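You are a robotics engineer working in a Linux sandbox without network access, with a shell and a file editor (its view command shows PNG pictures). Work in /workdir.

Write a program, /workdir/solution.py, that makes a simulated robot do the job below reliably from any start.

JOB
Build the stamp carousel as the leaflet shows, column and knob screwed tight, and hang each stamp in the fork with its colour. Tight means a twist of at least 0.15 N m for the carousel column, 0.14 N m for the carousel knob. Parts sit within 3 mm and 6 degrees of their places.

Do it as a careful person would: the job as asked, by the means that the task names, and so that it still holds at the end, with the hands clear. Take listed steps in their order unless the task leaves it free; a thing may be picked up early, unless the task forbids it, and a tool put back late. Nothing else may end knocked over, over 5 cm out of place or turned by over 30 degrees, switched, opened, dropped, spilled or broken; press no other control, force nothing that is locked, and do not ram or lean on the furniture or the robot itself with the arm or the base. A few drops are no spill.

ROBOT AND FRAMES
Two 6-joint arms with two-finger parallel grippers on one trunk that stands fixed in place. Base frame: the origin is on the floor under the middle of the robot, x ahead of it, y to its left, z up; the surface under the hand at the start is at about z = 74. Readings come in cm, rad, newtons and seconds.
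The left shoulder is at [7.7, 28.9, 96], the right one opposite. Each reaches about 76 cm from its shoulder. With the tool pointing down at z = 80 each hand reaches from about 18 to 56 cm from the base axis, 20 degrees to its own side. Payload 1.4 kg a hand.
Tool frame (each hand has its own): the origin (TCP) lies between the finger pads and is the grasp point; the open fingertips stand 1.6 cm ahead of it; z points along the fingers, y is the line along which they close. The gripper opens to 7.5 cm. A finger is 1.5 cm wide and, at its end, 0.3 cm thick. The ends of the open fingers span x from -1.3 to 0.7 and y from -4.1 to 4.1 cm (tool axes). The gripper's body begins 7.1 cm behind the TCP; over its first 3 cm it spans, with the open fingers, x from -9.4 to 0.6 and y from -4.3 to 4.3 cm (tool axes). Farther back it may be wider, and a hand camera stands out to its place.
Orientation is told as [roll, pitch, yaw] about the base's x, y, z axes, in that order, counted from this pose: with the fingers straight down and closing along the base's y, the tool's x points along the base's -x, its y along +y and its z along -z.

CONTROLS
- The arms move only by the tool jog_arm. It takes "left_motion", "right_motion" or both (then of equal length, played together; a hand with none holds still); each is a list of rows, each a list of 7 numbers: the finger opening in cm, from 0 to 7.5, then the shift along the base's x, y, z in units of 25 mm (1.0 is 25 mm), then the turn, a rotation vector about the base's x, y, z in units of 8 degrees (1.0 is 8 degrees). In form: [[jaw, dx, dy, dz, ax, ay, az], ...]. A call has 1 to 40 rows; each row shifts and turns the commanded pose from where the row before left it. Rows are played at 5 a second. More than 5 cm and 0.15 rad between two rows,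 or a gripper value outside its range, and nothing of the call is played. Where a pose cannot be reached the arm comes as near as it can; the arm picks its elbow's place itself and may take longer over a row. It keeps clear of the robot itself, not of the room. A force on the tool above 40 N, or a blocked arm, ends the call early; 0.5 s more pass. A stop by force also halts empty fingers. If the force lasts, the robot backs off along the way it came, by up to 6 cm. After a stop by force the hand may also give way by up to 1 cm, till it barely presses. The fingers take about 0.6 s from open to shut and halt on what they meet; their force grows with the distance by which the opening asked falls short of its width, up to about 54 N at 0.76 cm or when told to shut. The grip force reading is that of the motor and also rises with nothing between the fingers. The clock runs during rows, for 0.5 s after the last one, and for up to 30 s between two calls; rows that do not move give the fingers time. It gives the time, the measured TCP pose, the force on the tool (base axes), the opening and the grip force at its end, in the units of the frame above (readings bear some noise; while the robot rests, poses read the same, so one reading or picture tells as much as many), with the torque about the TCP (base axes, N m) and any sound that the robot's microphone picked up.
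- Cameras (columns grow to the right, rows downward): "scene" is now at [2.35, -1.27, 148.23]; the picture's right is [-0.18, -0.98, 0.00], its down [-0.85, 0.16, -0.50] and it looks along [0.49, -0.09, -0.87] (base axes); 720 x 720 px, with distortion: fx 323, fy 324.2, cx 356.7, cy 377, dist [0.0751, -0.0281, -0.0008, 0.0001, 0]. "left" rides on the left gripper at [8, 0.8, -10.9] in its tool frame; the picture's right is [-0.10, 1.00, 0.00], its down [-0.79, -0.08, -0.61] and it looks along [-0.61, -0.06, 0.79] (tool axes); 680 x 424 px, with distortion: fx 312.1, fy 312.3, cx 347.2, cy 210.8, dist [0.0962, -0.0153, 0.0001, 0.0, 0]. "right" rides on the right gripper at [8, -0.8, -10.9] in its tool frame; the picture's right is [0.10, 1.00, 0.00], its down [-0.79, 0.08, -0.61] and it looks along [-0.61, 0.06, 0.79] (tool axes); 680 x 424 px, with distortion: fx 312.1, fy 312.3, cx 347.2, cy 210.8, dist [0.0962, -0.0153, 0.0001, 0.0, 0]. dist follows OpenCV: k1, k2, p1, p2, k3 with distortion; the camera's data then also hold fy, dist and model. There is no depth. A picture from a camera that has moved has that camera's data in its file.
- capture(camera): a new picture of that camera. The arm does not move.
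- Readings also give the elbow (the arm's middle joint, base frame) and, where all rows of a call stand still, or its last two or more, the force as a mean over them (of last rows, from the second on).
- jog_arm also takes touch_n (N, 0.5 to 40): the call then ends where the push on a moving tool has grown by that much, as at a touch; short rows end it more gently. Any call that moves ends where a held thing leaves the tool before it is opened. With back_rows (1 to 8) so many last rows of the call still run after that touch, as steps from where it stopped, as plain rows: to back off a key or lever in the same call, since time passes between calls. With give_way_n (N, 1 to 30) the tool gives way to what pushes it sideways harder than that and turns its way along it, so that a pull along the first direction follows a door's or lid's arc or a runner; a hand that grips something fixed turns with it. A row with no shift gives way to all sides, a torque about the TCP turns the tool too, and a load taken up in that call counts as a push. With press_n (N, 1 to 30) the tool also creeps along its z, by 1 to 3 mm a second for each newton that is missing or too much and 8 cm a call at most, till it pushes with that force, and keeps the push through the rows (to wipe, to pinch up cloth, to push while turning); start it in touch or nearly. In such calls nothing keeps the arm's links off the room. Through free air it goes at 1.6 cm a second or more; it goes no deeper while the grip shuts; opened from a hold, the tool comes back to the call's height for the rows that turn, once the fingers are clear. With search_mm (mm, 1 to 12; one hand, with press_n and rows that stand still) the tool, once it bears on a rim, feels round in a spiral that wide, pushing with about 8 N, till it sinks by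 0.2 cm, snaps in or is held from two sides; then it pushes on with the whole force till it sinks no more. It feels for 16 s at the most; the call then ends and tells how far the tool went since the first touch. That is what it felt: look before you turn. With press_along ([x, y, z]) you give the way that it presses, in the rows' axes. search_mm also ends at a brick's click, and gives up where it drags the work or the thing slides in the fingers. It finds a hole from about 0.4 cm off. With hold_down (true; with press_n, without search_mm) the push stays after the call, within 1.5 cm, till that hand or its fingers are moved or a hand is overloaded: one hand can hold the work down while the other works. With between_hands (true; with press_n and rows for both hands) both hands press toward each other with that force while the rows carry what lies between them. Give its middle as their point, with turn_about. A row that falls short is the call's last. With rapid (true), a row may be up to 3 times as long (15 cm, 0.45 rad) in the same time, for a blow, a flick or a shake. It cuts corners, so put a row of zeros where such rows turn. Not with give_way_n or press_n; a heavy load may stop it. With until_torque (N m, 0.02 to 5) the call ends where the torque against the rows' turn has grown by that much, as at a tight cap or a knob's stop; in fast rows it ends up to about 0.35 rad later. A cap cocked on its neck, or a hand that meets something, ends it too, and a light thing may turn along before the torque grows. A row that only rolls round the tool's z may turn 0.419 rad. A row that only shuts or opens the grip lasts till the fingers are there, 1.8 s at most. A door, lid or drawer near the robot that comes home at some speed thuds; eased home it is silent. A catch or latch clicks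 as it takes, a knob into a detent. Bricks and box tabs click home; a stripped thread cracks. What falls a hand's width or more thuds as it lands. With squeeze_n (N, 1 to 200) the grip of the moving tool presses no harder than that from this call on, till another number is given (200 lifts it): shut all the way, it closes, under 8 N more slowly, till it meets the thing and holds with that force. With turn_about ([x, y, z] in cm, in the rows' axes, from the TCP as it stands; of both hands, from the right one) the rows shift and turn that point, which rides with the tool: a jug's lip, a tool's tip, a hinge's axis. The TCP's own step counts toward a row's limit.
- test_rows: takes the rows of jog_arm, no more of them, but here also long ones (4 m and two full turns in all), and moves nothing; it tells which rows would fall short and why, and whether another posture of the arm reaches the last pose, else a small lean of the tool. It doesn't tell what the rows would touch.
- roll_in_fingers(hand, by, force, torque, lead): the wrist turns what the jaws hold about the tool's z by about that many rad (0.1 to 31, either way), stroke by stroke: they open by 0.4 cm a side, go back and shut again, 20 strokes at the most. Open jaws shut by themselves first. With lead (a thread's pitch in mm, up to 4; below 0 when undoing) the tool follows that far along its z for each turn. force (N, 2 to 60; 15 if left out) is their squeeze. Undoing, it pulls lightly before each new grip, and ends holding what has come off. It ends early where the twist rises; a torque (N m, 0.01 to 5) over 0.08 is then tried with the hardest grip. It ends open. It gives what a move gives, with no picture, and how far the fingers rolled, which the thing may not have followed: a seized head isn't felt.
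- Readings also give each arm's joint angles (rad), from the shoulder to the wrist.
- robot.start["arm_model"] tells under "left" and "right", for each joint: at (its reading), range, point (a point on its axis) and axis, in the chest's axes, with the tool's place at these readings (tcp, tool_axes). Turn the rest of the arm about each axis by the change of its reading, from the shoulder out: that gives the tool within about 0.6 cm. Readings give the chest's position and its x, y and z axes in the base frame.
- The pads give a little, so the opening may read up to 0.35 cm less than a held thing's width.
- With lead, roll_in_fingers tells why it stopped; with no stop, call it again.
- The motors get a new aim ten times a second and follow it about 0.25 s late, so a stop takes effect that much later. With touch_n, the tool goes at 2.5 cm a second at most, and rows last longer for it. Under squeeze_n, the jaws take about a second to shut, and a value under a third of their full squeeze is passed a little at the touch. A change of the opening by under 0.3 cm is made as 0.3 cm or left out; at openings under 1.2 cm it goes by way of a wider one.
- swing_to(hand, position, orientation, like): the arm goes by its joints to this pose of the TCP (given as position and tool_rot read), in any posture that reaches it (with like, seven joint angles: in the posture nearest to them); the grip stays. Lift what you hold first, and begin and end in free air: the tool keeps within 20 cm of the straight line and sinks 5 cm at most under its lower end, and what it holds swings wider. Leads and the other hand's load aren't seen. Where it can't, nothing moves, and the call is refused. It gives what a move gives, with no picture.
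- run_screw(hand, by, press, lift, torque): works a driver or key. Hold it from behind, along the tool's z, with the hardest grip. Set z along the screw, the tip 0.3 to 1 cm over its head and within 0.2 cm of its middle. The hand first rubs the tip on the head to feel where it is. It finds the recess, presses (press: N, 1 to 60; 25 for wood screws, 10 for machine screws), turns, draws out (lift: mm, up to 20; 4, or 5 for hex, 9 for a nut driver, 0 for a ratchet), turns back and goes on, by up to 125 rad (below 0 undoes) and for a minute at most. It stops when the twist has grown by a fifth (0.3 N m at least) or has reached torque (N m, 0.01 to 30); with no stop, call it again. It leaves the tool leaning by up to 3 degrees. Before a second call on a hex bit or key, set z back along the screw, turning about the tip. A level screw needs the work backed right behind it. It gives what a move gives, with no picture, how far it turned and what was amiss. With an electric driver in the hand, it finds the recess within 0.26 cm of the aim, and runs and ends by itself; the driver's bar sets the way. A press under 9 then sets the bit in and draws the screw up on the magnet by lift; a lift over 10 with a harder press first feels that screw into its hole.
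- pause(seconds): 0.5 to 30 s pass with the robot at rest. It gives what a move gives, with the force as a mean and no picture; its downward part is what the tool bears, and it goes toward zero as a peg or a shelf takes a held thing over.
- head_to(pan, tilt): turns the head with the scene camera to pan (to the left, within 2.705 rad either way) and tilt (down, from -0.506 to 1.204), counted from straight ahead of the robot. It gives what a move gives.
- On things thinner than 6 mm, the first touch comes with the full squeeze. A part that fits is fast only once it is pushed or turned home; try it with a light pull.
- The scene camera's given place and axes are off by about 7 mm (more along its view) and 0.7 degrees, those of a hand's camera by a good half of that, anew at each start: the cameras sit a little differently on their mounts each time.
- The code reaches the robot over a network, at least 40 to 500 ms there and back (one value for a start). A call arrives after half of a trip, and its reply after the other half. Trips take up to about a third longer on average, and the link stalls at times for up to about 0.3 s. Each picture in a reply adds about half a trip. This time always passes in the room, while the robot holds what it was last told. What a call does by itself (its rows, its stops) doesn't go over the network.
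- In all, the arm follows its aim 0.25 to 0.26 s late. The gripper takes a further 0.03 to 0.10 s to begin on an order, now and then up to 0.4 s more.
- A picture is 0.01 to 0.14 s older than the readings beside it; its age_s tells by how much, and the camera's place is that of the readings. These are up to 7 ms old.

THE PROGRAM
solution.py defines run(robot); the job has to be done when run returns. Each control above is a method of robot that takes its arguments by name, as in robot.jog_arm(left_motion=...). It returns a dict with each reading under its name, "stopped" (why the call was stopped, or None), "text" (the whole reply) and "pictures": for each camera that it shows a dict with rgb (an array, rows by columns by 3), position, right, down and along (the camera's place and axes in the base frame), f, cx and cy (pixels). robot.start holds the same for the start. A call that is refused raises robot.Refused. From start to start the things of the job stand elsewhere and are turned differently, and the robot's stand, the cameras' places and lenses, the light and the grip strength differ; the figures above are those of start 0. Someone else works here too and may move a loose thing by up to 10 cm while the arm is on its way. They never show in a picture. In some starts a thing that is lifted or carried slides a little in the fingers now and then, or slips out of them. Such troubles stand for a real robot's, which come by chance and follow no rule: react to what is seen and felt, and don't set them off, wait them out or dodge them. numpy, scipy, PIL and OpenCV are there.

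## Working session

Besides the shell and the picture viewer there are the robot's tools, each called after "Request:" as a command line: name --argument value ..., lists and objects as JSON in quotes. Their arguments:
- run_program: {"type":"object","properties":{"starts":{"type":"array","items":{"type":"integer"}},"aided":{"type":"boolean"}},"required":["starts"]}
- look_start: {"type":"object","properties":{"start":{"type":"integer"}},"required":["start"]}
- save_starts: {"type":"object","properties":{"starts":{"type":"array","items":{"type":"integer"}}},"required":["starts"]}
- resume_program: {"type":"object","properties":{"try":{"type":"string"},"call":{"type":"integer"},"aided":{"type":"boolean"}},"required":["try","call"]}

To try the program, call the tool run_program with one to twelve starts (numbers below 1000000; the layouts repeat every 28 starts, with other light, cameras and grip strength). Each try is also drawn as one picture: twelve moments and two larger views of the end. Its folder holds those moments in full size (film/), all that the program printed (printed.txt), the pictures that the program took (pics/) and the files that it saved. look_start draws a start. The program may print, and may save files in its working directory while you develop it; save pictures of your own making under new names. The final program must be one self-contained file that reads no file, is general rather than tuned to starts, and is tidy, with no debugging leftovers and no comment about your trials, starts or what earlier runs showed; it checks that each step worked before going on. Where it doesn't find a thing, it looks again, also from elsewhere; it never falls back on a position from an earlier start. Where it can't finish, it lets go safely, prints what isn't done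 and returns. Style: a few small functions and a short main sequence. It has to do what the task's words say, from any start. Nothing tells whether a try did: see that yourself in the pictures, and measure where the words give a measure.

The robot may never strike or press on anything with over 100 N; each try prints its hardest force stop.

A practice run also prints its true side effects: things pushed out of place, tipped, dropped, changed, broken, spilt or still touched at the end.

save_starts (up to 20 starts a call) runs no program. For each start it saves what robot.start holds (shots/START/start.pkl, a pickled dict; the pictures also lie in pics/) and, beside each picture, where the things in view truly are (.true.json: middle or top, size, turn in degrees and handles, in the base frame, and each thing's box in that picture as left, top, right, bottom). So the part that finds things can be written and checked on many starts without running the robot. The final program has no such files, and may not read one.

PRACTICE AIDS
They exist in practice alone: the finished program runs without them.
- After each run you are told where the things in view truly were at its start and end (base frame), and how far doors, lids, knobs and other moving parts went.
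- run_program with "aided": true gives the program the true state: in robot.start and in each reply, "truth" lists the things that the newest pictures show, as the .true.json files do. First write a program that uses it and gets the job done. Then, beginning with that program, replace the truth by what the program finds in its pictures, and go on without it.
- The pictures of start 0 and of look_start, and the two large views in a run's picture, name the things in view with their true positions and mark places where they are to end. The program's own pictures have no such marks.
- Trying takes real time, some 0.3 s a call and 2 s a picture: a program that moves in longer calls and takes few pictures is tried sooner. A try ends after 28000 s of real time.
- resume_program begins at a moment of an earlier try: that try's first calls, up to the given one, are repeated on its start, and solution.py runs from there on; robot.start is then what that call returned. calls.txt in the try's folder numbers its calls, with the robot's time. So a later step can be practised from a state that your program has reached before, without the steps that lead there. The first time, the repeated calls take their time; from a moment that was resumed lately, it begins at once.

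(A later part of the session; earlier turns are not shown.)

Request:
run_program --starts '[0,1,4,11,12,13,14,16,19,26,27,2]' --aided true

```text
start 0: the program ran to its end; ended at 1264 s after 631 calls; force stops 0; side effects: none; picture: runs/023_start0/film.png
truly, at the start (base frame, cm): carousel foot middle [51.0, -9.0, 76.3], turned -90.0 degrees; brass collar middle [58.2, -30.6, 75.2], turned 89.0 degrees; brass collar middle [43.0, -31.2, 75.2], turned -101.0 degrees; red handled stamp middle [29.8, 23.0, 77.2], turned 101.0 degrees; orange handled stamp middle [46.5, -35.5, 77.8], turned -90.0 degrees; yellow handled stamp middle [53.9, 27.2, 77.8], turned -16.0 degrees; green handled stamp middle [46.5, 20.5, 77.8], turned -90.0 degrees; teal handled stamp middle [48.6, 25.1, 77.8], turned -5.0 degrees; blue handled stamp middle [59.8, -43.7, 77.8], turned 57.0 degrees; purple handled stamp middle [42.2, -42.0, 77.8], turned 134.0 degrees; pink handled stamp middle [65.0, -39.9, 77.2], turned 7.0 degrees; carousel wheel middle [51.0, 8.0, 76.5], turned -90.0 degrees; carousel column middle [47.0, -20.5, 81.4], turned -90.0 degrees; carousel knob middle [55.3, -21.8, 75.6], turned 11.0 degrees; stamp board middle [51.0, -9.0, 75.2], turned -90.0 degrees
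truly, at the end (base frame, cm): carousel foot middle [32.5, -6.1, 75.7], turned -60.0 degrees; brass collar middle [32.5, -6.0, 88.2], turned -24.0 degrees; red handled stamp middle [29.9, -12.1, 84.3], turned 66.0 degrees; orange handled stamp middle [34.9, -12.0, 84.3], turned -72.0 degrees; yellow handled stamp middle [38.7, -8.8, 84.3], turned -28.0 degrees; green handled stamp middle [38.7, -3.6, 84.3], turned -157.0 degrees; teal handled stamp middle [35.2, -0.1, 84.3], turned -24.0 degrees; blue handled stamp middle [30.2, 0.1, 84.3], turned 114.0 degrees; purple handled stamp middle [26.6, -3.4, 84.3], turned -112.0 degrees; pink handled stamp middle [26.5, -8.3, 84.3], turned 109.0 degrees; carousel wheel middle [32.5, -6.0, 86.5], turned -114.0 degrees; carousel column middle [32.5, -6.1, 83.0], turned 50.0 degrees; carousel knob middle [32.5, -6.1, 90.0], turned 67.0 degrees; stamp board middle [51.0, -9.0, 75.2], turned -90.0 degrees
487 yellow it isn't in its place

start 1: the program ran to its end; ended at 1298 s after 746 calls; force stops 0; side effects: none; picture: runs/023_start1/film.png
truly, at the start (base frame, cm): carousel foot middle [51.0, 6.0, 76.3], turned -90.0 degrees; brass collar middle [51.9, -38.2, 74.6], turned -42.0 degrees; brass collar middle [46.1, -13.6, 75.2], turned -163.0 degrees; red handled stamp middle [32.8, 29.0, 77.2], turned -80.0 degrees; orange handled stamp middle [42.8, -20.2, 77.8], turned -169.0 degrees; yellow handled stamp middle [32.7, 17.7, 77.2], turned 12.0 degrees; green handled stamp middle [34.0, 35.5, 77.2], turned 9.0 degrees; teal handled stamp middle [54.4, 46.1, 77.4], turned 118.0 degrees; blue handled stamp middle [65.6, -26.6, 75.3], turned 40.0 degrees; purple handled stamp middle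 [46.5, -27.0, 77.8], turned -90.0 degrees; pink handled stamp middle [57.2, -18.2, 77.8], turned 12.0 degrees; carousel wheel middle [51.0, 23.0, 76.5], turned -90.0 degrees; carousel column middle [47.0, -5.5, 81.4], turned -90.0 degrees; carousel knob middle [61.1, -11.8, 75.4], turned -23.0 degrees; stamp board middle [51.0, 6.0, 75.2], turned -90.0 degrees
truly, at the end (base frame, cm): carousel foot middle [33.2, -5.7, 75.7], turned -116.0 degrees; brass collar middle [33.3, -5.7, 88.2], turned 42.0 degrees; red handled stamp middle [31.4, -12.0, 84.3], turned -107.0 degrees; orange handled stamp middle [36.6, -11.5, 84.3], turned -147.0 degrees; yellow handled stamp middle [39.4, -7.4, 84.3], turned -10.0 degrees; green handled stamp middle [38.9, -2.5, 84.3], turned -65.0 degrees; teal handled stamp middle [35.0, 0.6, 84.3], turned 77.0 degrees; blue handled stamp middle [30.1, -0.1, 84.3], turned -61.0 degrees; purple handled stamp middle [27.1, -3.9, 84.3], turned -16.0 degrees; pink handled stamp middle [27.4, -9.0, 84.3], turned 35.0 degrees; carousel wheel middle [33.3, -5.7, 86.5], turned -106.0 degrees; carousel column middle [33.2, -5.7, 83.0], turned -51.0 degrees; carousel knob middle [33.2, -5.7, 90.0], turned 106.0 degrees; stamp board middle [51.0, 6.0, 75.2], turned -90.0 degrees
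683 pink it isn't in its place

start 4: the program ran to its end; ended at 1371 s after 666 calls; force stops 0; side effects: none; picture: runs/023_start4/film.png
truly, at the start (base frame, cm): carousel foot middle [51.0, 1.0, 76.3], turned -90.0 degrees; brass collar middle [50.1, -35.6, 75.2], turned 152.0 degrees; brass collar middle [44.2, -20.0, 75.2], turned 123.0 degrees; red handled stamp middle [46.5, 36.0, 77.8], turned -90.0 degrees; orange handled stamp middle [46.5, -25.5, 77.8], turned -90.0 degrees; yellow handled stamp middle [51.0, 30.6, 77.8], turned -172.0 degrees; green handled stamp middle [36.0, 32.4, 75.3], turned -28.0 degrees; teal handled stamp middle [53.7, 37.2, 77.8], turned 100.0 degrees; blue handled stamp middle [51.6, -22.7, 77.8], turned -136.0 degrees; purple handled stamp middle [42.9, -33.8, 77.8], turned -89.0 degrees; pink handled stamp middle [59.3, -36.2, 77.8], turned 60.0 degrees; carousel wheel middle [51.0, 18.0, 76.5], turned -90.0 degrees; carousel column middle [47.0, -10.5, 81.4], turned -90.0 degrees; carousel knob middle [60.8, -8.5, 75.5], turned 175.0 degrees; stamp board middle [51.0, 1.0, 75.2], turned -90.0 degrees
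truly, at the end (base frame, cm): carousel foot middle [33.4, -5.1, 75.7], turned -104.0 degrees; brass collar middle [33.4, -5.1, 88.2], turned 179.0 degrees; red handled stamp middle [28.5, -9.4, 84.3], turned -138.0 degrees; orange handled stamp middle [33.0, -11.5, 84.3], turned -93.0 degrees; yellow handled stamp middle [37.5, -10.0, 84.3], turned 131.0 degrees; green handled stamp middle [39.9, -5.5, 84.3], turned -91.0 degrees; teal handled stamp middle [38.2, -0.8, 84.3], turned 44.0 degrees; blue handled stamp middle [33.8, 1.5, 84.3], turned -93.0 degrees; purple handled stamp middle [29.1, -0.3, 84.3], turned -48.0 degrees; pink handled stamp middle [26.9, -4.7, 84.3], turned 87.0 degrees; carousel wheel middle [33.4, -5.1, 86.5], turned -139.0 degrees; carousel column middle [33.4, -5.1, 83.0], turned 120.0 degrees; carousel knob middle [33.4, -5.1, 90.0], turned -9.0 degrees
463 yellow it isn't in its place
636 yellow it is out of reach
642 yellow no hand can get at it
653 yellow no hand can get at it
655 yellow no hand can get at it

start 11: the program ran to its end; ended at 1295 s after 613 calls; force stops 0; side effects: none; picture: runs/023_start11/film.png
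truly, at the start (base frame, cm): carousel foot middle [51.0, -4.0, 76.3], turned -90.0 degrees; brass collar middle [57.0, -21.3, 75.2], turned -33.0 degrees; brass collar middle [43.4, -23.6, 75.2], turned 25.0 degrees; red handled stamp middle [28.6, 26.1, 77.2], turned -33.0 degrees; orange handled stamp middle [46.5, -30.5, 77.8], turned -90.0 degrees; yellow handled stamp middle [53.0, 25.5, 77.8], turned -90.0 degrees; green handled stamp middle [29.8, 20.5, 77.2], turned 39.0 degrees; teal handled stamp middle [53.0, 31.0, 77.8], turned -90.0 degrees; blue handled stamp middle [58.6, -13.4, 77.8], turned 160.0 degrees; purple handled stamp middle [46.5, -37.0, 77.8], turned -90.0 degrees; pink handled stamp middle [50.2, -47.0, 77.2], turned -64.0 degrees; carousel wheel middle [51.0, 13.0, 76.5], turned -90.0 degrees; carousel column middle [47.0, -15.5, 81.4], turned -90.0 degrees; carousel knob middle [59.9, -27.1, 75.6], turned 141.0 degrees; stamp board middle [51.0, -4.0, 75.2], turned -90.0 degrees
truly, at the end (base frame, cm): carousel foot middle [32.1, -6.6, 75.7], turned -73.0 degrees; brass collar middle [32.1, -6.7, 88.2], turned 52.0 degrees; red handled stamp middle [29.8, -12.9, 84.3], turned -20.0 degrees; orange handled stamp middle [34.8, -12.7, 84.3], turned -68.0 degrees; yellow handled stamp middle [38.1, -8.9, 84.3], turned -114.0 degrees; green handled stamp middle [38.2, -3.9, 84.3], turned 25.0 degrees; teal handled stamp middle [34.3, -0.7, 84.3], turned -108.0 degrees; blue handled stamp middle [29.4, -0.8, 84.3], turned -153.0 degrees; purple handled stamp middle [26.0, -4.4, 84.3], turned -19.0 degrees; pink handled stamp middle [26.1, -9.4, 84.3], turned 24.0 degrees; carousel wheel middle [32.1, -6.7, 86.5], turned -110.0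 degrees; carousel column middle [32.1, -6.6, 83.0], turned 19.0 degrees; carousel knob middle [32.1, -6.6, 90.0], turned -62.0 degrees
587 yellow it isn't in its place

start 12: the program ran to its end; ended at 1220 s after 667 calls; force stops 0; side effects: none; picture: runs/023_start12/film.png
truly, at the start (base frame, cm): carousel foot middle [51.0, -4.0, 76.3], turned -90.0 degrees; brass collar middle [62.3, -32.9, 74.6], turned -124.0 degrees; brass collar middle [46.2, -24.9, 75.2], turned 75.0 degrees; red handled stamp middle [30.0, 12.4, 77.2], turned 156.0 degrees; orange handled stamp middle [46.5, -30.5, 77.8], turned -90.0 degrees; yellow handled stamp middle [53.7, 29.6, 77.8], turned -165.0 degrees; green handled stamp middle [40.0, 32.1, 77.5], turned 151.0 degrees; teal handled stamp middle [48.6, 32.8, 77.8], turned 125.0 degrees; blue handled stamp middle [47.7, -43.4, 77.6], turned -40.0 degrees; purple handled stamp middle [43.2, -35.0, 77.8], turned -28.0 degrees; pink handled stamp middle [63.4, -39.9, 77.2], turned -40.0 degrees; carousel wheel middle [51.0, 13.0, 76.5], turned -90.0 degrees; carousel column middle [47.0, -15.5, 81.4], turned -90.0 degrees; carousel knob middle [57.3, -24.0, 75.6], turned 87.0 degrees; stamp board middle [51.0, -4.0, 75.2], turned -90.0 degrees
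truly, at the end (base frame, cm): carousel foot middle [31.8, -6.9, 75.7], turned -70.0 degrees; brass collar middle [31.9, -6.9, 88.2], turned 104.0 degrees; red handled stamp middle [28.2, -12.2, 84.3], turned 142.0 degrees; orange handled stamp middle [33.0, -13.4, 84.3], turned -80.0 degrees; yellow handled stamp middle [37.4, -10.8, 84.3], turned 144.0 degrees; green handled stamp middle [38.3, -5.8, 84.3], turned 102.0 degrees; teal handled stamp middle [35.5, -1.7, 84.3], turned 55.0 degrees; blue handled stamp middle [30.7, -0.7, 84.3], turned 11.0 degrees; purple handled stamp middle [26.4, -3.2, 84.3], turned 58.0 degrees; pink handled stamp middle [25.3, -8.2, 84.3], turned 102.0 degrees; carousel wheel middle [31.9, -6.9, 86.5], turned -125.0 degrees; carousel column middle [31.8, -6.9, 83.0], turned -24.0 degrees; carousel knob middle [31.8, -6.9, 90.0], turned -129.0 degrees
469 yellow it isn't in its place
561 blue it isn't in its place
635 pink it isn't in its place

start 13: the program ran to its end; ended at 1496 s after 729 calls; force stops 0; side effects: none; picture: runs/023_start13/film.png
truly, at the start (base frame, cm): carousel foot middle [51.0, -4.0, 76.3], turned -90.0 degrees; brass collar middle [56.1, -27.8, 75.2], turned -160.0 degrees; brass collar middle [47.0, -22.5, 75.2], turned -90.0 degrees; red handled stamp middle [30.1, 16.8, 77.2], turned -156.0 degrees; orange handled stamp middle [43.0, -30.4, 77.8], turned 159.0 degrees; yellow handled stamp middle [53.0, 25.5, 77.8], turned -90.0 degrees; green handled stamp middle [43.6, 25.3, 77.8], turned 163.0 degrees; teal handled stamp middle [53.4, 33.3, 77.8], turned 99.0 degrees; blue handled stamp middle [58.1, -34.4, 77.8], turned 42.0 degrees; purple handled stamp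 middle [42.7, -36.8, 77.8], turned -17.0 degrees; pink handled stamp middle [64.2, -39.6, 77.2], turned -125.0 degrees; carousel wheel middle [51.0, 13.0, 76.5], turned -90.0 degrees; carousel column middle [47.0, -15.5, 81.4], turned -90.0 degrees; carousel knob middle [60.7, -20.2, 75.5], turned 102.0 degrees
truly, at the end (base frame, cm): carousel foot middle [32.5, -5.9, 75.7], turned -72.0 degrees; brass collar middle [32.5, -5.9, 88.2], turned -103.0 degrees; red handled stamp middle [30.4, -11.9, 84.3], turned 163.0 degrees; orange handled stamp middle [35.3, -11.9, 84.3], turned -156.0 degrees; yellow handled stamp middle [38.7, -8.1, 84.3], turned -111.0 degrees; green handled stamp middle [38.5, -3.0, 84.3], turned 115.0 degrees; teal handled stamp middle [34.6, 0.2, 84.3], turned 71.0 degrees; blue handled stamp middle [29.6, -0.2, 84.3], turned 120.0 degrees; purple handled stamp middle [26.4, -3.9, 84.3], turned 73.0 degrees; pink handled stamp middle [26.8, -8.8, 84.3], turned 28.0 degrees; carousel wheel middle [32.5, -5.9, 86.5], turned -109.0 degrees; carousel column middle [32.5, -5.9, 83.0], turned 21.0 degrees; carousel knob middle [32.5, -5.9, 90.0], turned -124.0 degrees
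671 yellow it isn't in its place
689 yellow it isn't in its place

start 14: the program ran to its end; ended at 1481 s after 630 calls; force stops 0; side effects: none; picture: runs/023_start14/film.png
truly, at the start (base frame, cm): carousel foot middle [51.0, -4.0, 76.3], turned -90.0 degrees; brass collar middle [54.2, -32.9, 75.2], turned -33.0 degrees; brass collar middle [44.9, -26.9, 75.2], turned -142.0 degrees; red handled stamp middle [37.7, 13.3, 77.2], turned -91.0 degrees; orange handled stamp middle [45.9, -33.0, 77.8], turned 153.0 degrees; yellow handled stamp middle [53.0, 25.5, 77.8], turned -90.0 degrees; green handled stamp middle [36.4, 20.4, 77.2], turned 40.0 degrees; teal handled stamp middle [53.0, 31.0, 77.8], turned -90.0 degrees; blue handled stamp middle [66.7, -29.1, 75.3], turned -103.0 degrees; purple handled stamp middle [46.1, -47.4, 75.3], turned -77.0 degrees; pink handled stamp middle [58.8, -20.1, 77.8], turned -160.0 degrees; carousel wheel middle [51.0, 13.0, 76.5], turned -90.0 degrees; carousel column middle [47.0, -15.5, 81.4], turned -90.0 degrees; carousel knob middle [61.0, -44.3, 75.0], turned -146.0 degrees; stamp board middle [51.0, -4.0, 75.2], turned -90.0 degrees
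truly, at the end (base frame, cm): carousel foot middle [33.0, -6.1, 75.7], turned -77.0 degrees; brass collar middle [33.0, -6.1, 88.2], turned -98.0 degrees; red handled stamp middle [30.3, -12.2, 84.3], turned -114.0 degrees; orange handled stamp middle [35.4, -12.0, 84.3], turned -158.0 degrees; yellow handled stamp middle [38.9, -8.6, 84.3], turned -116.0 degrees; green handled stamp middle [39.1, -3.6, 84.3], turned 23.0 degrees; teal handled stamp middle [35.6, -0.1, 84.3], turned -113.0 degrees; blue handled stamp middle [30.5, 0.1, 84.3], turned 112.0 degrees; purple handled stamp middle [27.1, -3.6, 84.3], turned 66.0 degrees; pink handled stamp middle [27.0, -8.5, 84.3], turned -158.0 degrees; carousel wheel middle [33.0, -6.1, 86.5], turned -113.0 degrees; carousel column middle [33.0, -6.1, 83.0], turned 61.0 degrees; carousel knob middle [33.0, -6.1, 90.0], turned 18.0 degrees
441 yellow it isn't in its place
505 blue stopped in row 7 (right hand): the held thing left the tool;
553 purple it isn't where it was

start 16: the program ran to its end; ended at 1482 s after 689 calls; force stops 0; side effects: none; picture: runs/023_start16/film.png
truly, at the start (base frame, cm): carousel foot middle [56.0, -4.0, 76.3], turned -90.0 degrees; brass collar middle [67.3, -35.0, 74.6], turned -62.0 degrees; brass collar middle [50.0, -26.2, 75.2], turned -130.0 degrees; red handled stamp middle [41.5, 12.6, 77.2], turned 97.0 degrees; orange handled stamp middle [51.5, -30.5, 77.8], turned -90.0 degrees; yellow handled stamp middle [58.0, 25.5, 77.8], turned -90.0 degrees; green handled stamp middle [40.2, 32.9, 75.3], turned 4.0 degrees; teal handled stamp middle [53.3, 31.7, 77.8], turned -124.0 degrees; blue handled stamp middle [57.7, -18.9, 77.8],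 turned 163.0 degrees; purple handled stamp middle [51.6, -39.7, 77.8], turned 179.0 degrees; pink handled stamp middle [68.5, -29.1, 77.2], turned 160.0 degrees; carousel wheel middle [56.0, 13.0, 76.5], turned -90.0 degrees; carousel column middle [52.0, -15.5, 81.4], turned -90.0 degrees; carousel knob middle [64.0, -18.1, 75.6], turned -59.0 degrees
truly, at the end (base frame, cm): carousel foot middle [31.7, -5.9, 75.7], turned -75.0 degrees; brass collar middle [31.7, -5.9, 88.2], turned -15.0 degrees; red handled stamp middle [28.6, -11.8, 84.3], turned 63.0 degrees; orange handled stamp middle [33.7, -12.3, 84.3], turned -72.0 degrees; yellow handled stamp middle [37.6, -9.0, 84.3], turned -114.0 degrees; green handled stamp middle [38.1, -4.0, 84.3], turned -161.0 degrees; teal handled stamp middle [34.8, -0.2, 84.3], turned 151.0 degrees; blue handled stamp middle [29.9, 0.1, 84.3], turned -162.0 degrees; purple handled stamp middle [26.0, -3.0, 84.3], turned -116.0 degrees; pink handled stamp middle [25.6, -7.9, 84.3], turned -72.0 degrees; carousel wheel middle [31.7, -5.9, 86.5], turned -118.0 degrees; carousel column middle [31.7, -5.9, 83.0], turned -40.0 degrees; carousel knob middle [31.7, -5.9, 90.0], turned 70.0 degrees
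19 foot the fingers missed it

start 19: the program ran to its end; ended at 433 s after 222 calls; force stops 0; side effects: none; picture: runs/023_start19/film.png
truly, at the start (base frame, cm): carousel foot middle [56.0, 6.0, 76.3], turned -90.0 degrees; brass collar middle [57.2, -35.9, 74.6], turned 104.0 degrees; brass collar middle [52.0, -12.5, 75.2], turned -90.0 degrees; red handled stamp middle [39.0, 24.1, 77.2], turned 157.0 degrees; orange handled stamp middle [47.1, -16.2, 77.8], turned -134.0 degrees; yellow handled stamp middle [58.7, 37.4, 77.8], turned 21.0 degrees; green handled stamp middle [41.0, 43.5, 75.3], turned 168.0 degrees; teal handled stamp middle [60.6, 50.8, 75.3], turned 81.0 degrees; blue handled stamp middle [54.4, -20.1, 77.8], turned 92.0 degrees; purple handled stamp middle [47.7, -28.1, 77.8], turned 145.0 degrees; pink handled stamp middle [52.5, -35.7, 77.2], turned -92.0 degrees; carousel wheel middle [56.0, 23.0, 76.5], turned -90.0 degrees; carousel column middle [52.0, -5.5, 81.4], turned -90.0 degrees; carousel knob middle [68.6, -23.6, 75.0], turned -165.0 degrees; stamp board middle [56.0, 6.0, 75.2], turned -90.0 degrees
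truly, at the end (base frame, cm): carousel foot middle [33.1, -5.6, 75.7], turned -143.0 degrees; brass collar middle [57.2, -35.9, 74.6], turned 104.0 degrees; brass collar middle [52.0, -12.5, 75.2], turned -90.0 degrees; red handled stamp middle [39.0, 24.1, 77.2], turned 157.0 degrees; orange handled stamp middle [47.1, -16.2, 77.8], turned -134.0 degrees; yellow handled stamp middle [58.7, 37.4, 77.8], turned 21.0 degrees; green handled stamp middle [41.0, 43.5, 75.3], turned 168.0 degrees; teal handled stamp middle [60.6, 50.8, 75.3], turned 81.0 degrees; blue handled stamp middle [54.4, -20.1, 77.8], turned 92.0 degrees; purple handled stamp middle [47.7, -28.1, 77.8], turned 145.0 degrees; pink handled stamp middle [52.5, -35.7, 77.2], turned -92.0 degrees; carousel wheel middle [56.0, 23.0, 76.5], turned -90.0 degrees; carousel column middle [33.1, -5.6, 83.0], turned 2.0 degrees; carousel knob middle [68.6, -23.6, 75.0], turned -165.0 degrees
200 c1 it isn't where it was
204 c1 it isn't where it was
208 c1 it isn't where it was
212 c1 it isn't where it was
216 c1 it isn't where it was
220 c1 it isn't where it was

start 26: the program ran to its end; ended at 1222 s after 658 calls; force stops 0; side effects: none; picture: runs/023_start26/film.png
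truly, at the start (base frame, cm): carousel foot middle [51.0, -4.0, 76.3], turned -90.0 degrees; brass collar middle [52.0, -45.4, 74.6], turned 14.0 degrees; brass collar middle [47.0, -22.5, 75.2], turned -90.0 degrees; red handled stamp middle [26.2, 20.9, 77.2], turned -10.0 degrees; orange handled stamp middle [43.7, -27.7, 77.8], turned 166.0 degrees; yellow handled stamp middle [48.2, 24.8, 77.8], turned -141.0 degrees; green handled stamp middle [38.7, 14.0, 77.2], turned -96.0 degrees; teal handled stamp middle [53.9, 32.6, 77.8], turned -7.0 degrees; blue handled stamp middle [59.5, -15.6, 77.8], turned -60.0 degrees; purple handled stamp middle [42.2, -36.2, 77.8], turned -83.0 degrees; pink handled stamp middle [66.2, -29.9, 75.3], turned 79.0 degrees; carousel wheel middle [51.0, 13.0, 76.5], turned -90.0 degrees; carousel column middle [47.0, -15.5, 81.4], turned -90.0 degrees; carousel knob middle [61.1, -23.1, 75.4], turned -94.0 degrees; stamp board middle [51.0, -4.0, 75.2], turned -90.0 degrees
truly, at the end (base frame, cm): carousel foot middle [32.4, -7.7, 75.7], turned -71.0 degrees; brass collar middle [32.3, -7.7, 88.2], turned 72.0 degrees; red handled stamp middle [29.7, -13.6, 84.3], turned -26.0 degrees; orange handled stamp middle [34.6, -13.7, 84.3], turned -160.0 degrees; yellow handled stamp middle [38.4, -10.4, 84.3], turned 158.0 degrees; green handled stamp middle [38.4, -5.3, 84.3], turned -69.0 degrees; teal handled stamp middle [35.0, -1.9, 84.3], turned -17.0 degrees; blue handled stamp middle [30.1, -1.7, 84.3], turned 22.0 degrees; purple handled stamp middle [26.3, -5.0, 84.3], turned -24.0 degrees; pink handled stamp middle [26.3, -10.1, 84.3], turned -155.0 degrees; carousel wheel middle [32.3, -7.7, 86.5], turned -114.0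 degrees; carousel column middle [32.4, -7.7, 83.0], turned 105.0 degrees; carousel knob middle [32.4, -7.7, 90.0], turned 42.0 degrees
632 yellow it isn't in its place

start 27: the program ran to its end; ended at 1444 s after 721 calls; force stops 0; side effects: none; picture: runs/023_start27/film.png
truly, at the start (base frame, cm): carousel foot middle [51.0, -9.0, 76.3], turned -90.0 degrees; brass collar middle [55.8, -24.0, 75.2], turned 15.0 degrees; brass collar middle [44.2, -32.4, 75.2], turned 53.0 degrees; red handled stamp middle [46.5, 26.0, 77.8], turned -90.0 degrees; orange handled stamp middle [46.5, -39.4, 77.8], turned 24.0 degrees; yellow handled stamp middle [52.4, 24.6, 77.8], turned -72.0 degrees; green handled stamp middle [35.7, 13.4, 77.2], turned 170.0 degrees; teal handled stamp middle [54.0, 31.2, 77.4], turned -21.0 degrees; blue handled stamp middle [61.6, -27.9, 77.2], turned -95.0 degrees; purple handled stamp middle [42.6, -27.1, 77.8], turned -60.0 degrees; pink handled stamp middle [53.9, -52.2, 75.3], turned -145.0 degrees; carousel wheel middle [51.0, 8.0, 76.5], turned -90.0 degrees; carousel column middle [47.0, -20.5, 81.4], turned -90.0 degrees; carousel knob middle [58.0, -19.2, 75.6], turned -37.0 degrees; stamp board middle [51.0, -9.0, 75.2], turned -90.0 degrees
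truly, at the end (base frame, cm): carousel foot middle [33.3, -7.1, 75.7], turned -64.0 degrees; brass collar middle [33.2, -7.1, 88.2], turned 70.0 degrees; red handled stamp middle [34.0, -13.7, 84.3], turned -97.0 degrees; orange handled stamp middle [38.4, -11.2, 84.3], turned 40.0 degrees; yellow handled stamp middle [39.7, -6.3, 84.3], turned -89.0 degrees; green handled stamp middle [37.5, -1.7, 84.3], turned 135.0 degrees; teal handled stamp middle [32.6, -0.4, 84.3], turned -86.0 degrees; blue handled stamp middle [28.3, -3.0, 84.3], turned -32.0 degrees; purple handled stamp middle [26.9, -7.7, 84.3], turned 2.0 degrees; pink handled stamp middle [29.2, -12.1, 84.3], turned 49.0 degrees; carousel wheel middle [33.2, -7.1, 86.5], turned -84.0 degrees; carousel column middle [33.3, -7.1, 83.0], turned 59.0 degrees; carousel knob middle [33.3, -7.1, 90.0], turned -140.0 degrees; stamp board middle [51.0, -9.0, 75.2], turned -90.0 degrees
600 yellow it isn't in its place
693 yellow it isn't in its place

start 2: the program ran to its end; ended at 1407 s after 807 calls; force stops 0; side effects: none; picture: runs/023_start2/film.png
truly, at the start (base frame, cm): carousel foot middle [56.0, -4.0, 76.3], turned -90.0 degrees; brass collar middle [65.9, -28.7, 74.9], turned -112.0 degrees; brass collar middle [47.2, -27.6, 75.2], turned -177.0 degrees; red handled stamp middle [35.2, 13.4, 77.2], turned 22.0 degrees; orange handled stamp middle [47.7, -22.5, 77.8], turned -98.0 degrees; yellow handled stamp middle [58.0, 25.5, 77.8], turned -90.0 degrees; green handled stamp middle [34.5, 30.3, 77.2], turned -58.0 degrees; teal handled stamp middle [58.3, 32.9, 77.8], turned -176.0 degrees; blue handled stamp middle [66.5, -34.7, 77.5], turned 133.0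 degrees; purple handled stamp middle [48.2, -38.5, 77.8], turned -91.0 degrees; pink handled stamp middle [64.7, -19.3, 77.8], turned 81.0 degrees; carousel wheel middle [56.0, 13.0, 76.5], turned -90.0 degrees; carousel column middle [52.0, -15.5, 81.4], turned -90.0 degrees; carousel knob middle [56.2, -36.2, 75.6], turned -16.0 degrees; stamp board middle [56.0, -4.0, 75.2], turned -90.0 degrees
truly, at the end (base frame, cm): carousel foot middle [31.4, -6.9, 75.7], turned -61.0 degrees; brass collar middle [31.4, -6.9, 88.2], turned -66.0 degrees; red handled stamp middle [26.3, -10.9, 84.3], turned -48.0 degrees; orange handled stamp middle [30.6, -13.3, 84.3], turned -94.0 degrees; yellow handled stamp middle [35.5, -12.3, 84.3], turned -137.0 degrees; green handled stamp middle [38.0, -7.6, 84.3], turned -93.0 degrees; teal handled stamp middle [36.4, -2.8, 84.3], turned 136.0 degrees; blue handled stamp middle [32.0, -0.6, 84.3], turned -177.0 degrees; purple handled stamp middle [27.3, -1.8, 84.3], turned -49.0 degrees; pink handled stamp middle [24.7, -6.2, 84.3], turned 177.0 degrees; carousel wheel middle [31.4, -6.9, 86.5], turned -142.0 degrees; carousel column middle [31.4, -6.9, 83.0], turned -43.0 degrees; carousel knob middle [31.4, -6.9, 90.0], turned 46.0 degrees
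514 yellow it isn't in its place
627 blue it isn't in its place
703 pink it isn't in its place
745 yellow it isn't in its place
765 yellow it isn't in its place
```

```bash
cd /workdir; cat dev/dbg.py; cat dev/hs.py; for s in 0 1 2 4 11 12 13 14 16 26 27; do tail -n 1 runs/023_start$s/printed.txt; tail -n 1 runs/023_start$s/say.txt| cut -c1-200; done
```

```text
# ================================================================ DEBUG
import pickle, time, traceback
np.set_printoptions(precision=2, suppress=True, linewidth=170)
LOG=[]; DBG={}; SNAP=('set_foot','screw_on','slip_on','hang')
class Spy:
    def __init__(s,robot):
        s._r=robot; s.start=robot.start; s.Refused=robot.Refused; s.t=0; s.n=0; s.rec('start',{},robot.start)
    def rec(s,name,k,r):
        e=dict(r); e['pictures']={c:dict(p,rgb=cv2.imencode('.png',p['rgb'])[1]) for c,p in (r.get('pictures') or {}).items()}
        LOG.append(dict(name=name,args=k,reply=e)); s.t=r.get('time_s',s.t); DBG['t']=s.t; DBG['n']=len(LOG)-1
        if r.get('stopped'): say('STOPPED',r['stopped'])
        x=r['text'].split('head pan, tilt')[-1].split('\n',1)[1:] if 'head pan' in r['text'] and name!='start' else ''
        if x and not r.get('stopped'): say('TEXT',x[0][:200])
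    def __getattr__(s,name):
        def f(**k): r=getattr(s._r,name)(**k); s.rec(name,k,r); return r
        return f
OUT=open('say.txt','w'); _print=print
def print(*a,**k): _print(*a,file=OUT,flush=True)
def say(*a): print('[%d %.0fs]'%(DBG.get('n',0),DBG.get('t',0)),*a,flush=True)
def short(n): return {'first collar':'c1','second collar':'c2'}.get(n,n.split()[0])
def wrap(cls,name,after):
    old=getattr(cls,name)
    def f(self,*a,**k): r=old(self,*a,**k); after(self,r,*a,**k); return r
    setattr(cls,name,f)
def _track(b,fit,node,pic):
    if fit.shown: DBG.setdefault('fits',[]).append((short(node.name or 'hand'),round(float(fit.quality),2),round(float(fit.shown),1)))
def _look(b,seen,arm,wanted=(),*a,**k):
    cam=arm.camera if arm else b.head; e=[e for e in LOG if e['name']=='capture'][-1]
    e['est']=dict(cam=cam.pose,fits=DBG.pop('fits',[]),wanted=[t.name for t in wanted],things={n:(t.pose,bool(t.parent)) for n,t in b.things.items() if t.shape},arms={a.side:([l.pose for l in a.links],a.tool.pose,a.gap) for a in b.arms})
def _search(b,r,thing,pic,*a,**k): DBG.setdefault('fits',[]).append(('SEARCH',short(thing.name),r))
def _drive(a,r,path,*x,**k): LOG[-1]['drive']=(a.side,np.array(path)[-1],a.q,0,np.array(path)[-2:])
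def _steer(a,r,path,*x,**k): LOG[-1]['steer']=(a.side,path,a.q,0)
wrap(Bench,'track',_track); wrap(Bench,'look',_look); wrap(Bench,'search',_search); wrap(Arm,'drive',_drive); wrap(Arm,'steer',_steer)
def snap():
    b=DBG.get('bench')
    if b is None: return
    N=b.belief.nodes
    LOG[-1]['snap']=pickle.dumps(dict(cov=b.belief.cov,nodes=[(N.index(n.parent) if n.parent else None,n.given,n.error,bool(n.shape),getattr(n,'credit',0)) for n in N],arms=[{k:getattr(a,k) for k in('aim','adrift','q','jaw','load','gap')} for a in b.arms]))
def restore(robot):
    import base64,zlib
    S,pics=pickle.loads(zlib.decompress(base64.b64decode(STATE))); S=pickle.loads(S)
    robot.start=dict(robot.pause(seconds=.5),pictures=pics); b=Bench(robot); N=b.belief.nodes; b.belief.cov=S['cov']
    for n,(p,g,e,sh,c) in zip(N,S['nodes']):
        n.parent=None if p is None else N[p]; n.given=g; n.error=e
        if isinstance(n,Thing): n.shape=n.kind.shape if sh else None; n.credit=c
    for a,d in zip(b.arms,S['arms']): a.__dict__.update(d)
    return b
wrap(Bench,'__init__',lambda b,r,*a: DBG.update(bench=b))
def trace(name):
    old=globals()[name]
    def f(*a,**k):
        d=[short(x.name) if isinstance(x,Thing) else x.side for x in a if isinstance(x,(Thing,Arm))]; say('>',name,*d); name in SNAP and snap()
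        try: return old(*a,**k)
        except Setback as e: say('!',name,*d,e); name in SNAP and _print(DBG['n'],*d,str(e)[:60]); raise
    globals()[name]=f
for _n in 'set_foot screw_on slip_on hang set_down put_away'.split():
    if _n in globals(): trace(_n)
ASSEMBLY={k:globals()[v.__name__] for k,v in ASSEMBLY.items()}
def _refind(b,r,thing,arm,*a): _look(b,None,arm); say('> refind',short(thing.name),[e for e in LOG if e['name']=='capture'][-1]['est']['fits'])
wrap(Bench,'refind',_refind)
_hunt=Bench.hunt
def _h(b,t): say('> hunt',t.name); return _hunt(b,t)
Bench.hunt=_h
_run=run
def run(robot):
    t=time.time(); c=time.process_time()
    try: _run(Spy(robot))
    except Exception: print(traceback.format_exc()); _print(DBG['n'],traceback.format_exc()[-200:])
    snap(); pickle.dump(LOG,open('log.pkl','wb')); say('real',int(time.time()-t),'cpu',int(time.process_time()-c),'pics',sum(e['name']=='capture' for e in LOG))
def tr(*names):
    e=[e for e in LOG if e['name']=='capture'][-1]; return ' '.join('%s %s y%d t%d'%(n,t['centre'],t['yaw'],t['tilt']) for n in names for t in e['reply'].get('truth',[]) if n in t['name'])
# hs.py run : history of the hung stamps against the wheel (truth)
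from util import *
for run in sys.argv[1:]:
    L=load(run); H={}; Wy=[]
    for i,e in enumerate(L):
        T={key(t['name']):t for t in e['reply'].get('truth',[])}
        if 'wheel' not in T or e['name']!='capture' or T['wheel']['centre'][2]<86: continue
        w=T['wheel']
        if not Wy or Wy[-1][1]!=w['yaw']: Wy.append((i,w['yaw']))
        for k,c in enumerate(STAMP_COLOURS):
            t=T.get(c+' stamp')
            if t and abs(t['centre'][2]-84.3)<.15:
                p=(turn(Z,-np.radians(w['yaw']+45*k))@[*np.subtract(t['centre'],w['centre']),1]); s=(t['yaw']-w['yaw']-45*k+45)%90-45; h=H.setdefault(c,[])
                if not h or abs(h[-1][1]-p[0])>.13 or abs(h[-1][2]-s)>2.5 or abs(h[-1][3]-t['tilt'])>1: h.append((i,p[0],s,t['tilt']))
    print(run,'wheel',' '.join('%d:%d'%x for x in Wy[-14:])); print('  ',' | '.join(c[:3]+' '+' '.join('%d:%.1f/%d'%x[:3]+('/t%d'%x[3] if x[3]>1 else '') for x in h) for c,h in H.items()))
487 yellow it isn't in its place
[631 1264s] real 2099 cpu 124 pics 179
683 pink it isn't in its place
[746 1298s] real 2267 cpu 190 pics 204
765 yellow it isn't in its place
[807 1406s] real 2448 cpu 179 pics 227
655 yellow no hand can get at it
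[666 1371s] real 2579 cpu 327 pics 206
587 yellow it isn't in its place
[613 1294s] real 2188 cpu 142 pics 187
635 pink it isn't in its place
[667 1219s] real 2459 cpu 279 pics 191
689 yellow it isn't in its place
[729 1495s] real 2449 cpu 148 pics 206
553 purple it isn't where it was
[630 1480s] real 2738 cpu 459 pics 196
19 foot the fingers missed it
[689 1481s] real 2390 cpu 140 pics 203
632 yellow it isn't in its place
[658 1222s] real 2468 cpu 265 pics 196
693 yellow it isn't in its place
[721 1444s] real 2833 cpu 300 pics 216
```

View /workdir/runs/023_start4/film.png

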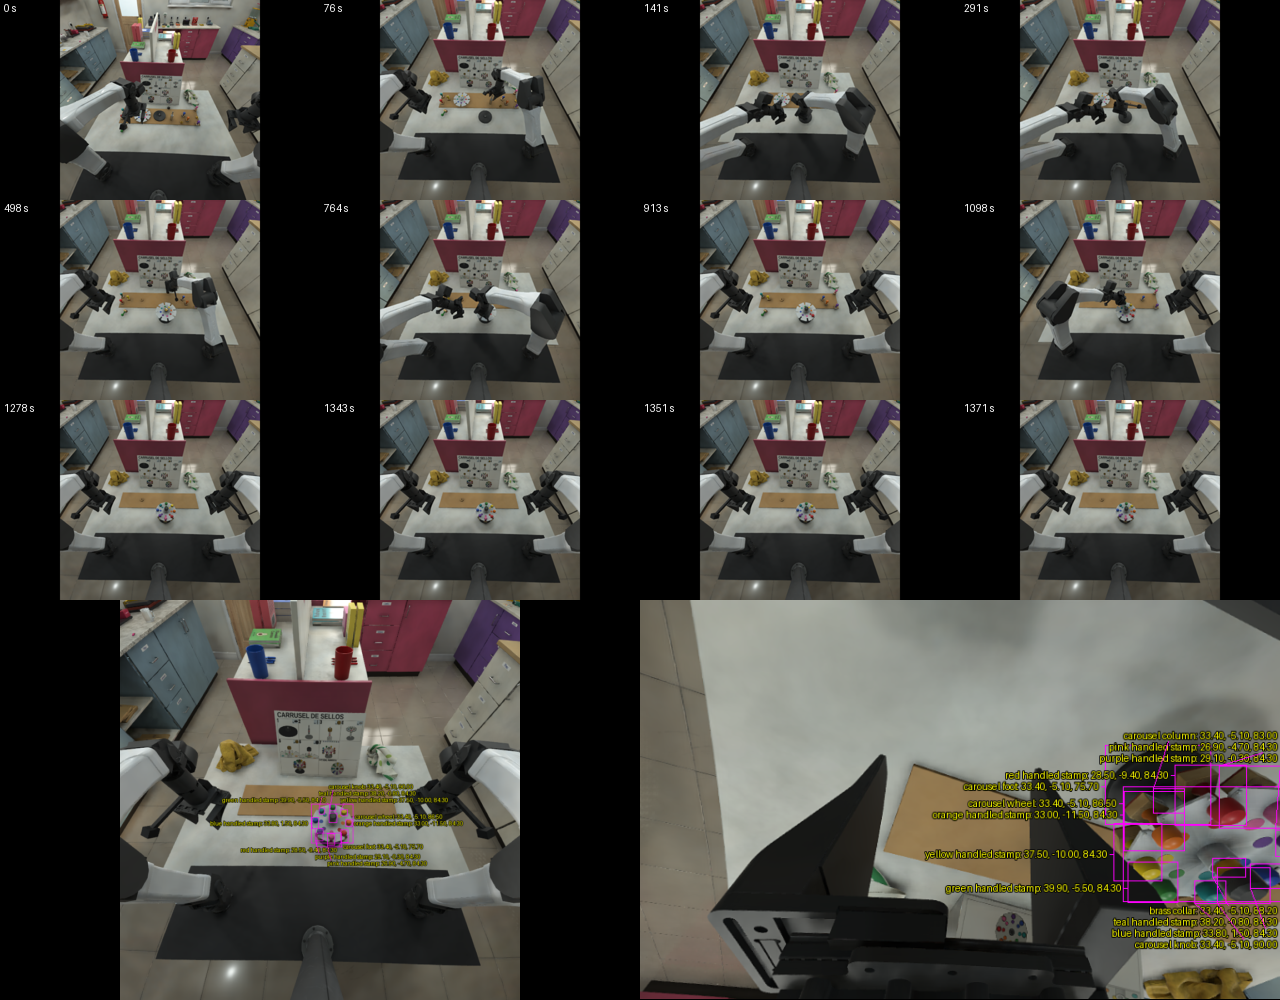

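```bash
cd /workdir/dev; python hs.py 023_start{0,1,2,4,11,12,13,14,16,26,27} | grep -v wheel; for s in 0 1 2 4 11 12 13 14 16 26 27; do grep -E "Not in|built" ../runs/023_start$s/say.txt; done; grep -n "FORK" ../src/a_geo.py
```

```text
   red 439:6.5/0 487:6.5/1/t2 499:6.5/0 505:6.5/1/t2 569:6.6/0 | ora 462:6.4/-2 | yel 487:6.5/-1/t2 505:6.6/-4/t2 545:6.7/-5 | gre 525:6.6/2/t2 569:6.6/2 | tea 545:6.5/-1 | blu 569:6.6/3 | pur 590:6.4/3 | pin 619:6.4/-2
   red 437:6.6/-1 510:6.5/-2/t2 533:6.5/-1 619:6.4/-2 673:6.6/-1 | ora 463:6.5/2 510:6.5/1/t2 533:6.6/1 683:6.8/2 723:6.6/4 | yel 489:6.5/3 510:6.4/4/t2 533:6.5/4 673:6.4/4 | gre 510:6.3/0/t2 533:6.4/0 673:6.4/-6 | tea 533:6.6/0 694:6.5/4 | blu 595:6.4/-2 673:6.5/2 701:6.5/-1 | pur 619:6.5/-2 683:6.4/1 | pin 650:6.8/-3 683:6.9/5 701:6.8/6
   red 463:6.6/0 514:6.5/0/t3 527:6.5/1 639:6.3/4 693:6.5/3 709:6.3/4/t2 714:6.4/4 | ora 492:6.4/3 | yel 527:6.4/3/t3 536:6.7/1/t2 627:6.7/1 709:6.8/0/t2 714:6.7/0 745:6.7/3 765:7.0/3 795:6.8/5 | gre 557:6.5/0/t2 578:6.7/0 787:6.6/4 | tea 578:6.4/0 639:6.5/5 787:6.5/8 | blu 627:6.7/1 646:6.5/8 665:6.3/7 672:6.5/8 693:6.4/8 709:6.4/8/t2 714:6.4/8 | pur 672:6.5/1 709:6.5/2/t2 714:6.6/2 | pin 709:7.7/-1/t7 719:6.7/3
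   red 418:6.4/0 469:6.4/1/t3 539:6.5/1 | ora 442:6.4/0 469:6.4/0/t3 539:6.4/1 | yel 463:6.5/1/t3 473:6.4/0/t3 481:6.6/-2/t2 563:6.8/-3 642:6.4/0 | gre 520:6.4/1/t2 563:6.6/3 | tea 539:6.3/1 | blu 553:10.3/-1 563:6.6/0 | pur 584:6.4/2 | pin 613:6.5/0
   red 409:6.6/1 450:6.5/1/t2 493:6.7/1 538:6.6/1 575:6.6/1/t2 581:6.6/1 593:6.6/2/t2 596:6.7/1 | ora 428:6.5/0 559:6.6/-2 575:6.5/-2/t2 581:6.6/-1 593:6.5/-2/t2 596:6.6/-2 | yel 450:6.7/1/t2 493:6.8/0 601:6.4/-4 | gre 473:6.5/0 601:6.7/0 | tea 493:6.4/1 575:6.4/2/t2 581:6.4/2 593:6.4/1/t2 596:6.4/2 | blu 518:6.5/1 575:6.6/1/t2 581:6.5/2 593:6.5/2/t2 596:6.4/2 | pur 538:6.5/1 | pin 559:6.6/-1
   red 424:6.4/-3 475:6.4/-3/t3 480:6.4/-3 | ora 445:6.5/-1 502:6.5/-1/t2 529:6.5/-1 | yel 469:6.8/1/t2 487:6.6/-1/t2 529:6.6/-1 573:6.7/-1 | gre 508:6.6/2/t2 529:6.6/1 | tea 529:6.4/-1 | blu 561:6.8/0 579:6.4/0 | pur 604:6.6/3 | pin 641:7.5/1/t8 655:6.7/2
   red 478:6.4/1 525:6.4/1/t2 572:6.5/1 638:6.4/1 | ora 502:6.7/0 | yel 549:6.8/-2 644:6.9/-2 671:6.8/-6 689:6.7/1 717:6.6/-2 | gre 549:6.6/2 638:6.7/1 | tea 572:6.4/-1 | blu 595:6.3/3 | pur 618:6.3/0 | pin 644:6.4/1
   red 396:6.6/0 441:6.5/1/t2 450:6.6/0 455:6.6/0/t2 549:6.6/-1 | ora 418:6.4/1 | yel 441:6.7/0/t2 455:6.4/-2/t2 549:6.3/-2 | gre 475:6.5/1/t2 549:6.6/1 | tea 495:6.5/0 | blu 549:6.7/0 | pur 595:6.4/-1 | pin 618:6.5/0
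   red 482:6.5/1 505:6.7/1 528:6.6/2/t2 608:6.6/1 | ora 505:6.6/1 565:6.5/0/t2 608:6.6/0 | yel 565:6.6/-1/t2 608:6.7/-1 629:6.8/0 677:6.7/4 | gre 565:6.6/2/t2 608:6.6/1 629:6.7/2 | tea 587:6.6/-1 | blu 608:6.3/1 | pur 629:6.4/2 | pin 652:6.4/1
   red 413:6.6/1 460:6.6/1/t2 497:6.7/2/t2 525:6.8/2 613:6.4/-3 | ora 435:6.4/-2 | yel 460:6.8/-1/t2 525:6.8/0 632:7.0/1 646:6.7/2 | gre 481:6.5/-1/t3 504:6.5/-1 604:6.6/-1 607:6.5/0 641:6.6/0 | tea 504:6.4/1 607:6.4/7 | blu 525:6.5/0 604:6.6/-1 622:6.4/1 | pur 544:6.6/0 641:6.5/-1 | pin 588:6.5/2
   red 375:6.7/-2 403:6.6/-2 424:6.6/-1/t3 469:6.6/0 584:6.6/-11 606:6.7/-11/t2 610:6.6/-12 628:6.5/-11 650:6.5/-8 666:6.5/-8/t2 671:6.6/-9 682:6.5/-8/t2 685:6.5/-12 699:6.6/-10/t2 702:6.6/-14 | ora 403:6.5/-4 572:6.5/-4/t3 576:6.6/-1 606:6.5/-2/t2 610:6.7/-3 682:6.5/-2/t2 685:6.5/-5 699:6.6/-4/t2 702:6.6/-11 | gre 446:6.7/2/t2 493:6.7/2 610:6.8/0 628:6.4/-3 636:6.7/-4 642:6.7/-4/t2 645:6.7/-4 666:6.7/-3/t2 671:6.7/-4 682:6.6/-4/t2 685:6.8/-3 709:6.9/-6 | yel 469:6.9/-2 610:6.7/-3 622:6.7/-3/t3 628:6.8/-5 642:6.7/-3/t2 645:6.8/-4 666:6.7/-3/t2 671:6.8/-4 702:6.6/-4/t2 709:6.5/-5 | tea 469:6.7/1 556:6.8/2 576:6.7/1 606:6.6/0/t2 610:6.7/0 636:6.7/-3 642:6.7/-2/t2 650:6.6/-1 682:6.7/-2/t2 685:6.7/-2 699:6.6/-1/t2 702:6.7/0 | blu 493:6.5/5 572:6.5/4/t3 576:6.5/5 610:6.3/6 622:6.4/7/t3 628:6.4/7 642:6.4/7/t2 645:6.3/7 699:6.4/6/t2 702:6.4/8 | pur 517:6.5/0 572:6.4/0/t3 576:6.4/-1 636:6.4/-4 642:6.4/-3/t2 645:6.3/-3 650:6.5/-3 693:6.3/-3 | pin 549:6.4/-2 576:6.5/2 628:6.4/2 642:6.4/2/t2 645:6.3/1 666:6.5/2/t2 671:6.4/1 685:6.3/-2 693:6.4/1 702:6.4/-2
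The carousel is built and all stamps hang.
Not in place: pink stamp
Not in place: yellow stamp
Not in place: yellow stamp
The carousel is built and all stamps hang.
The carousel is built and all stamps hang.
The carousel is built and all stamps hang.
The carousel is built and all stamps hang.
The carousel is built and all stamps hang.
The carousel is built and all stamps hang.
Not in place: green stamp
183:DOT, FORK, MOUTH = 4.3, 6.5, 8.33  # radii on the wheel
```

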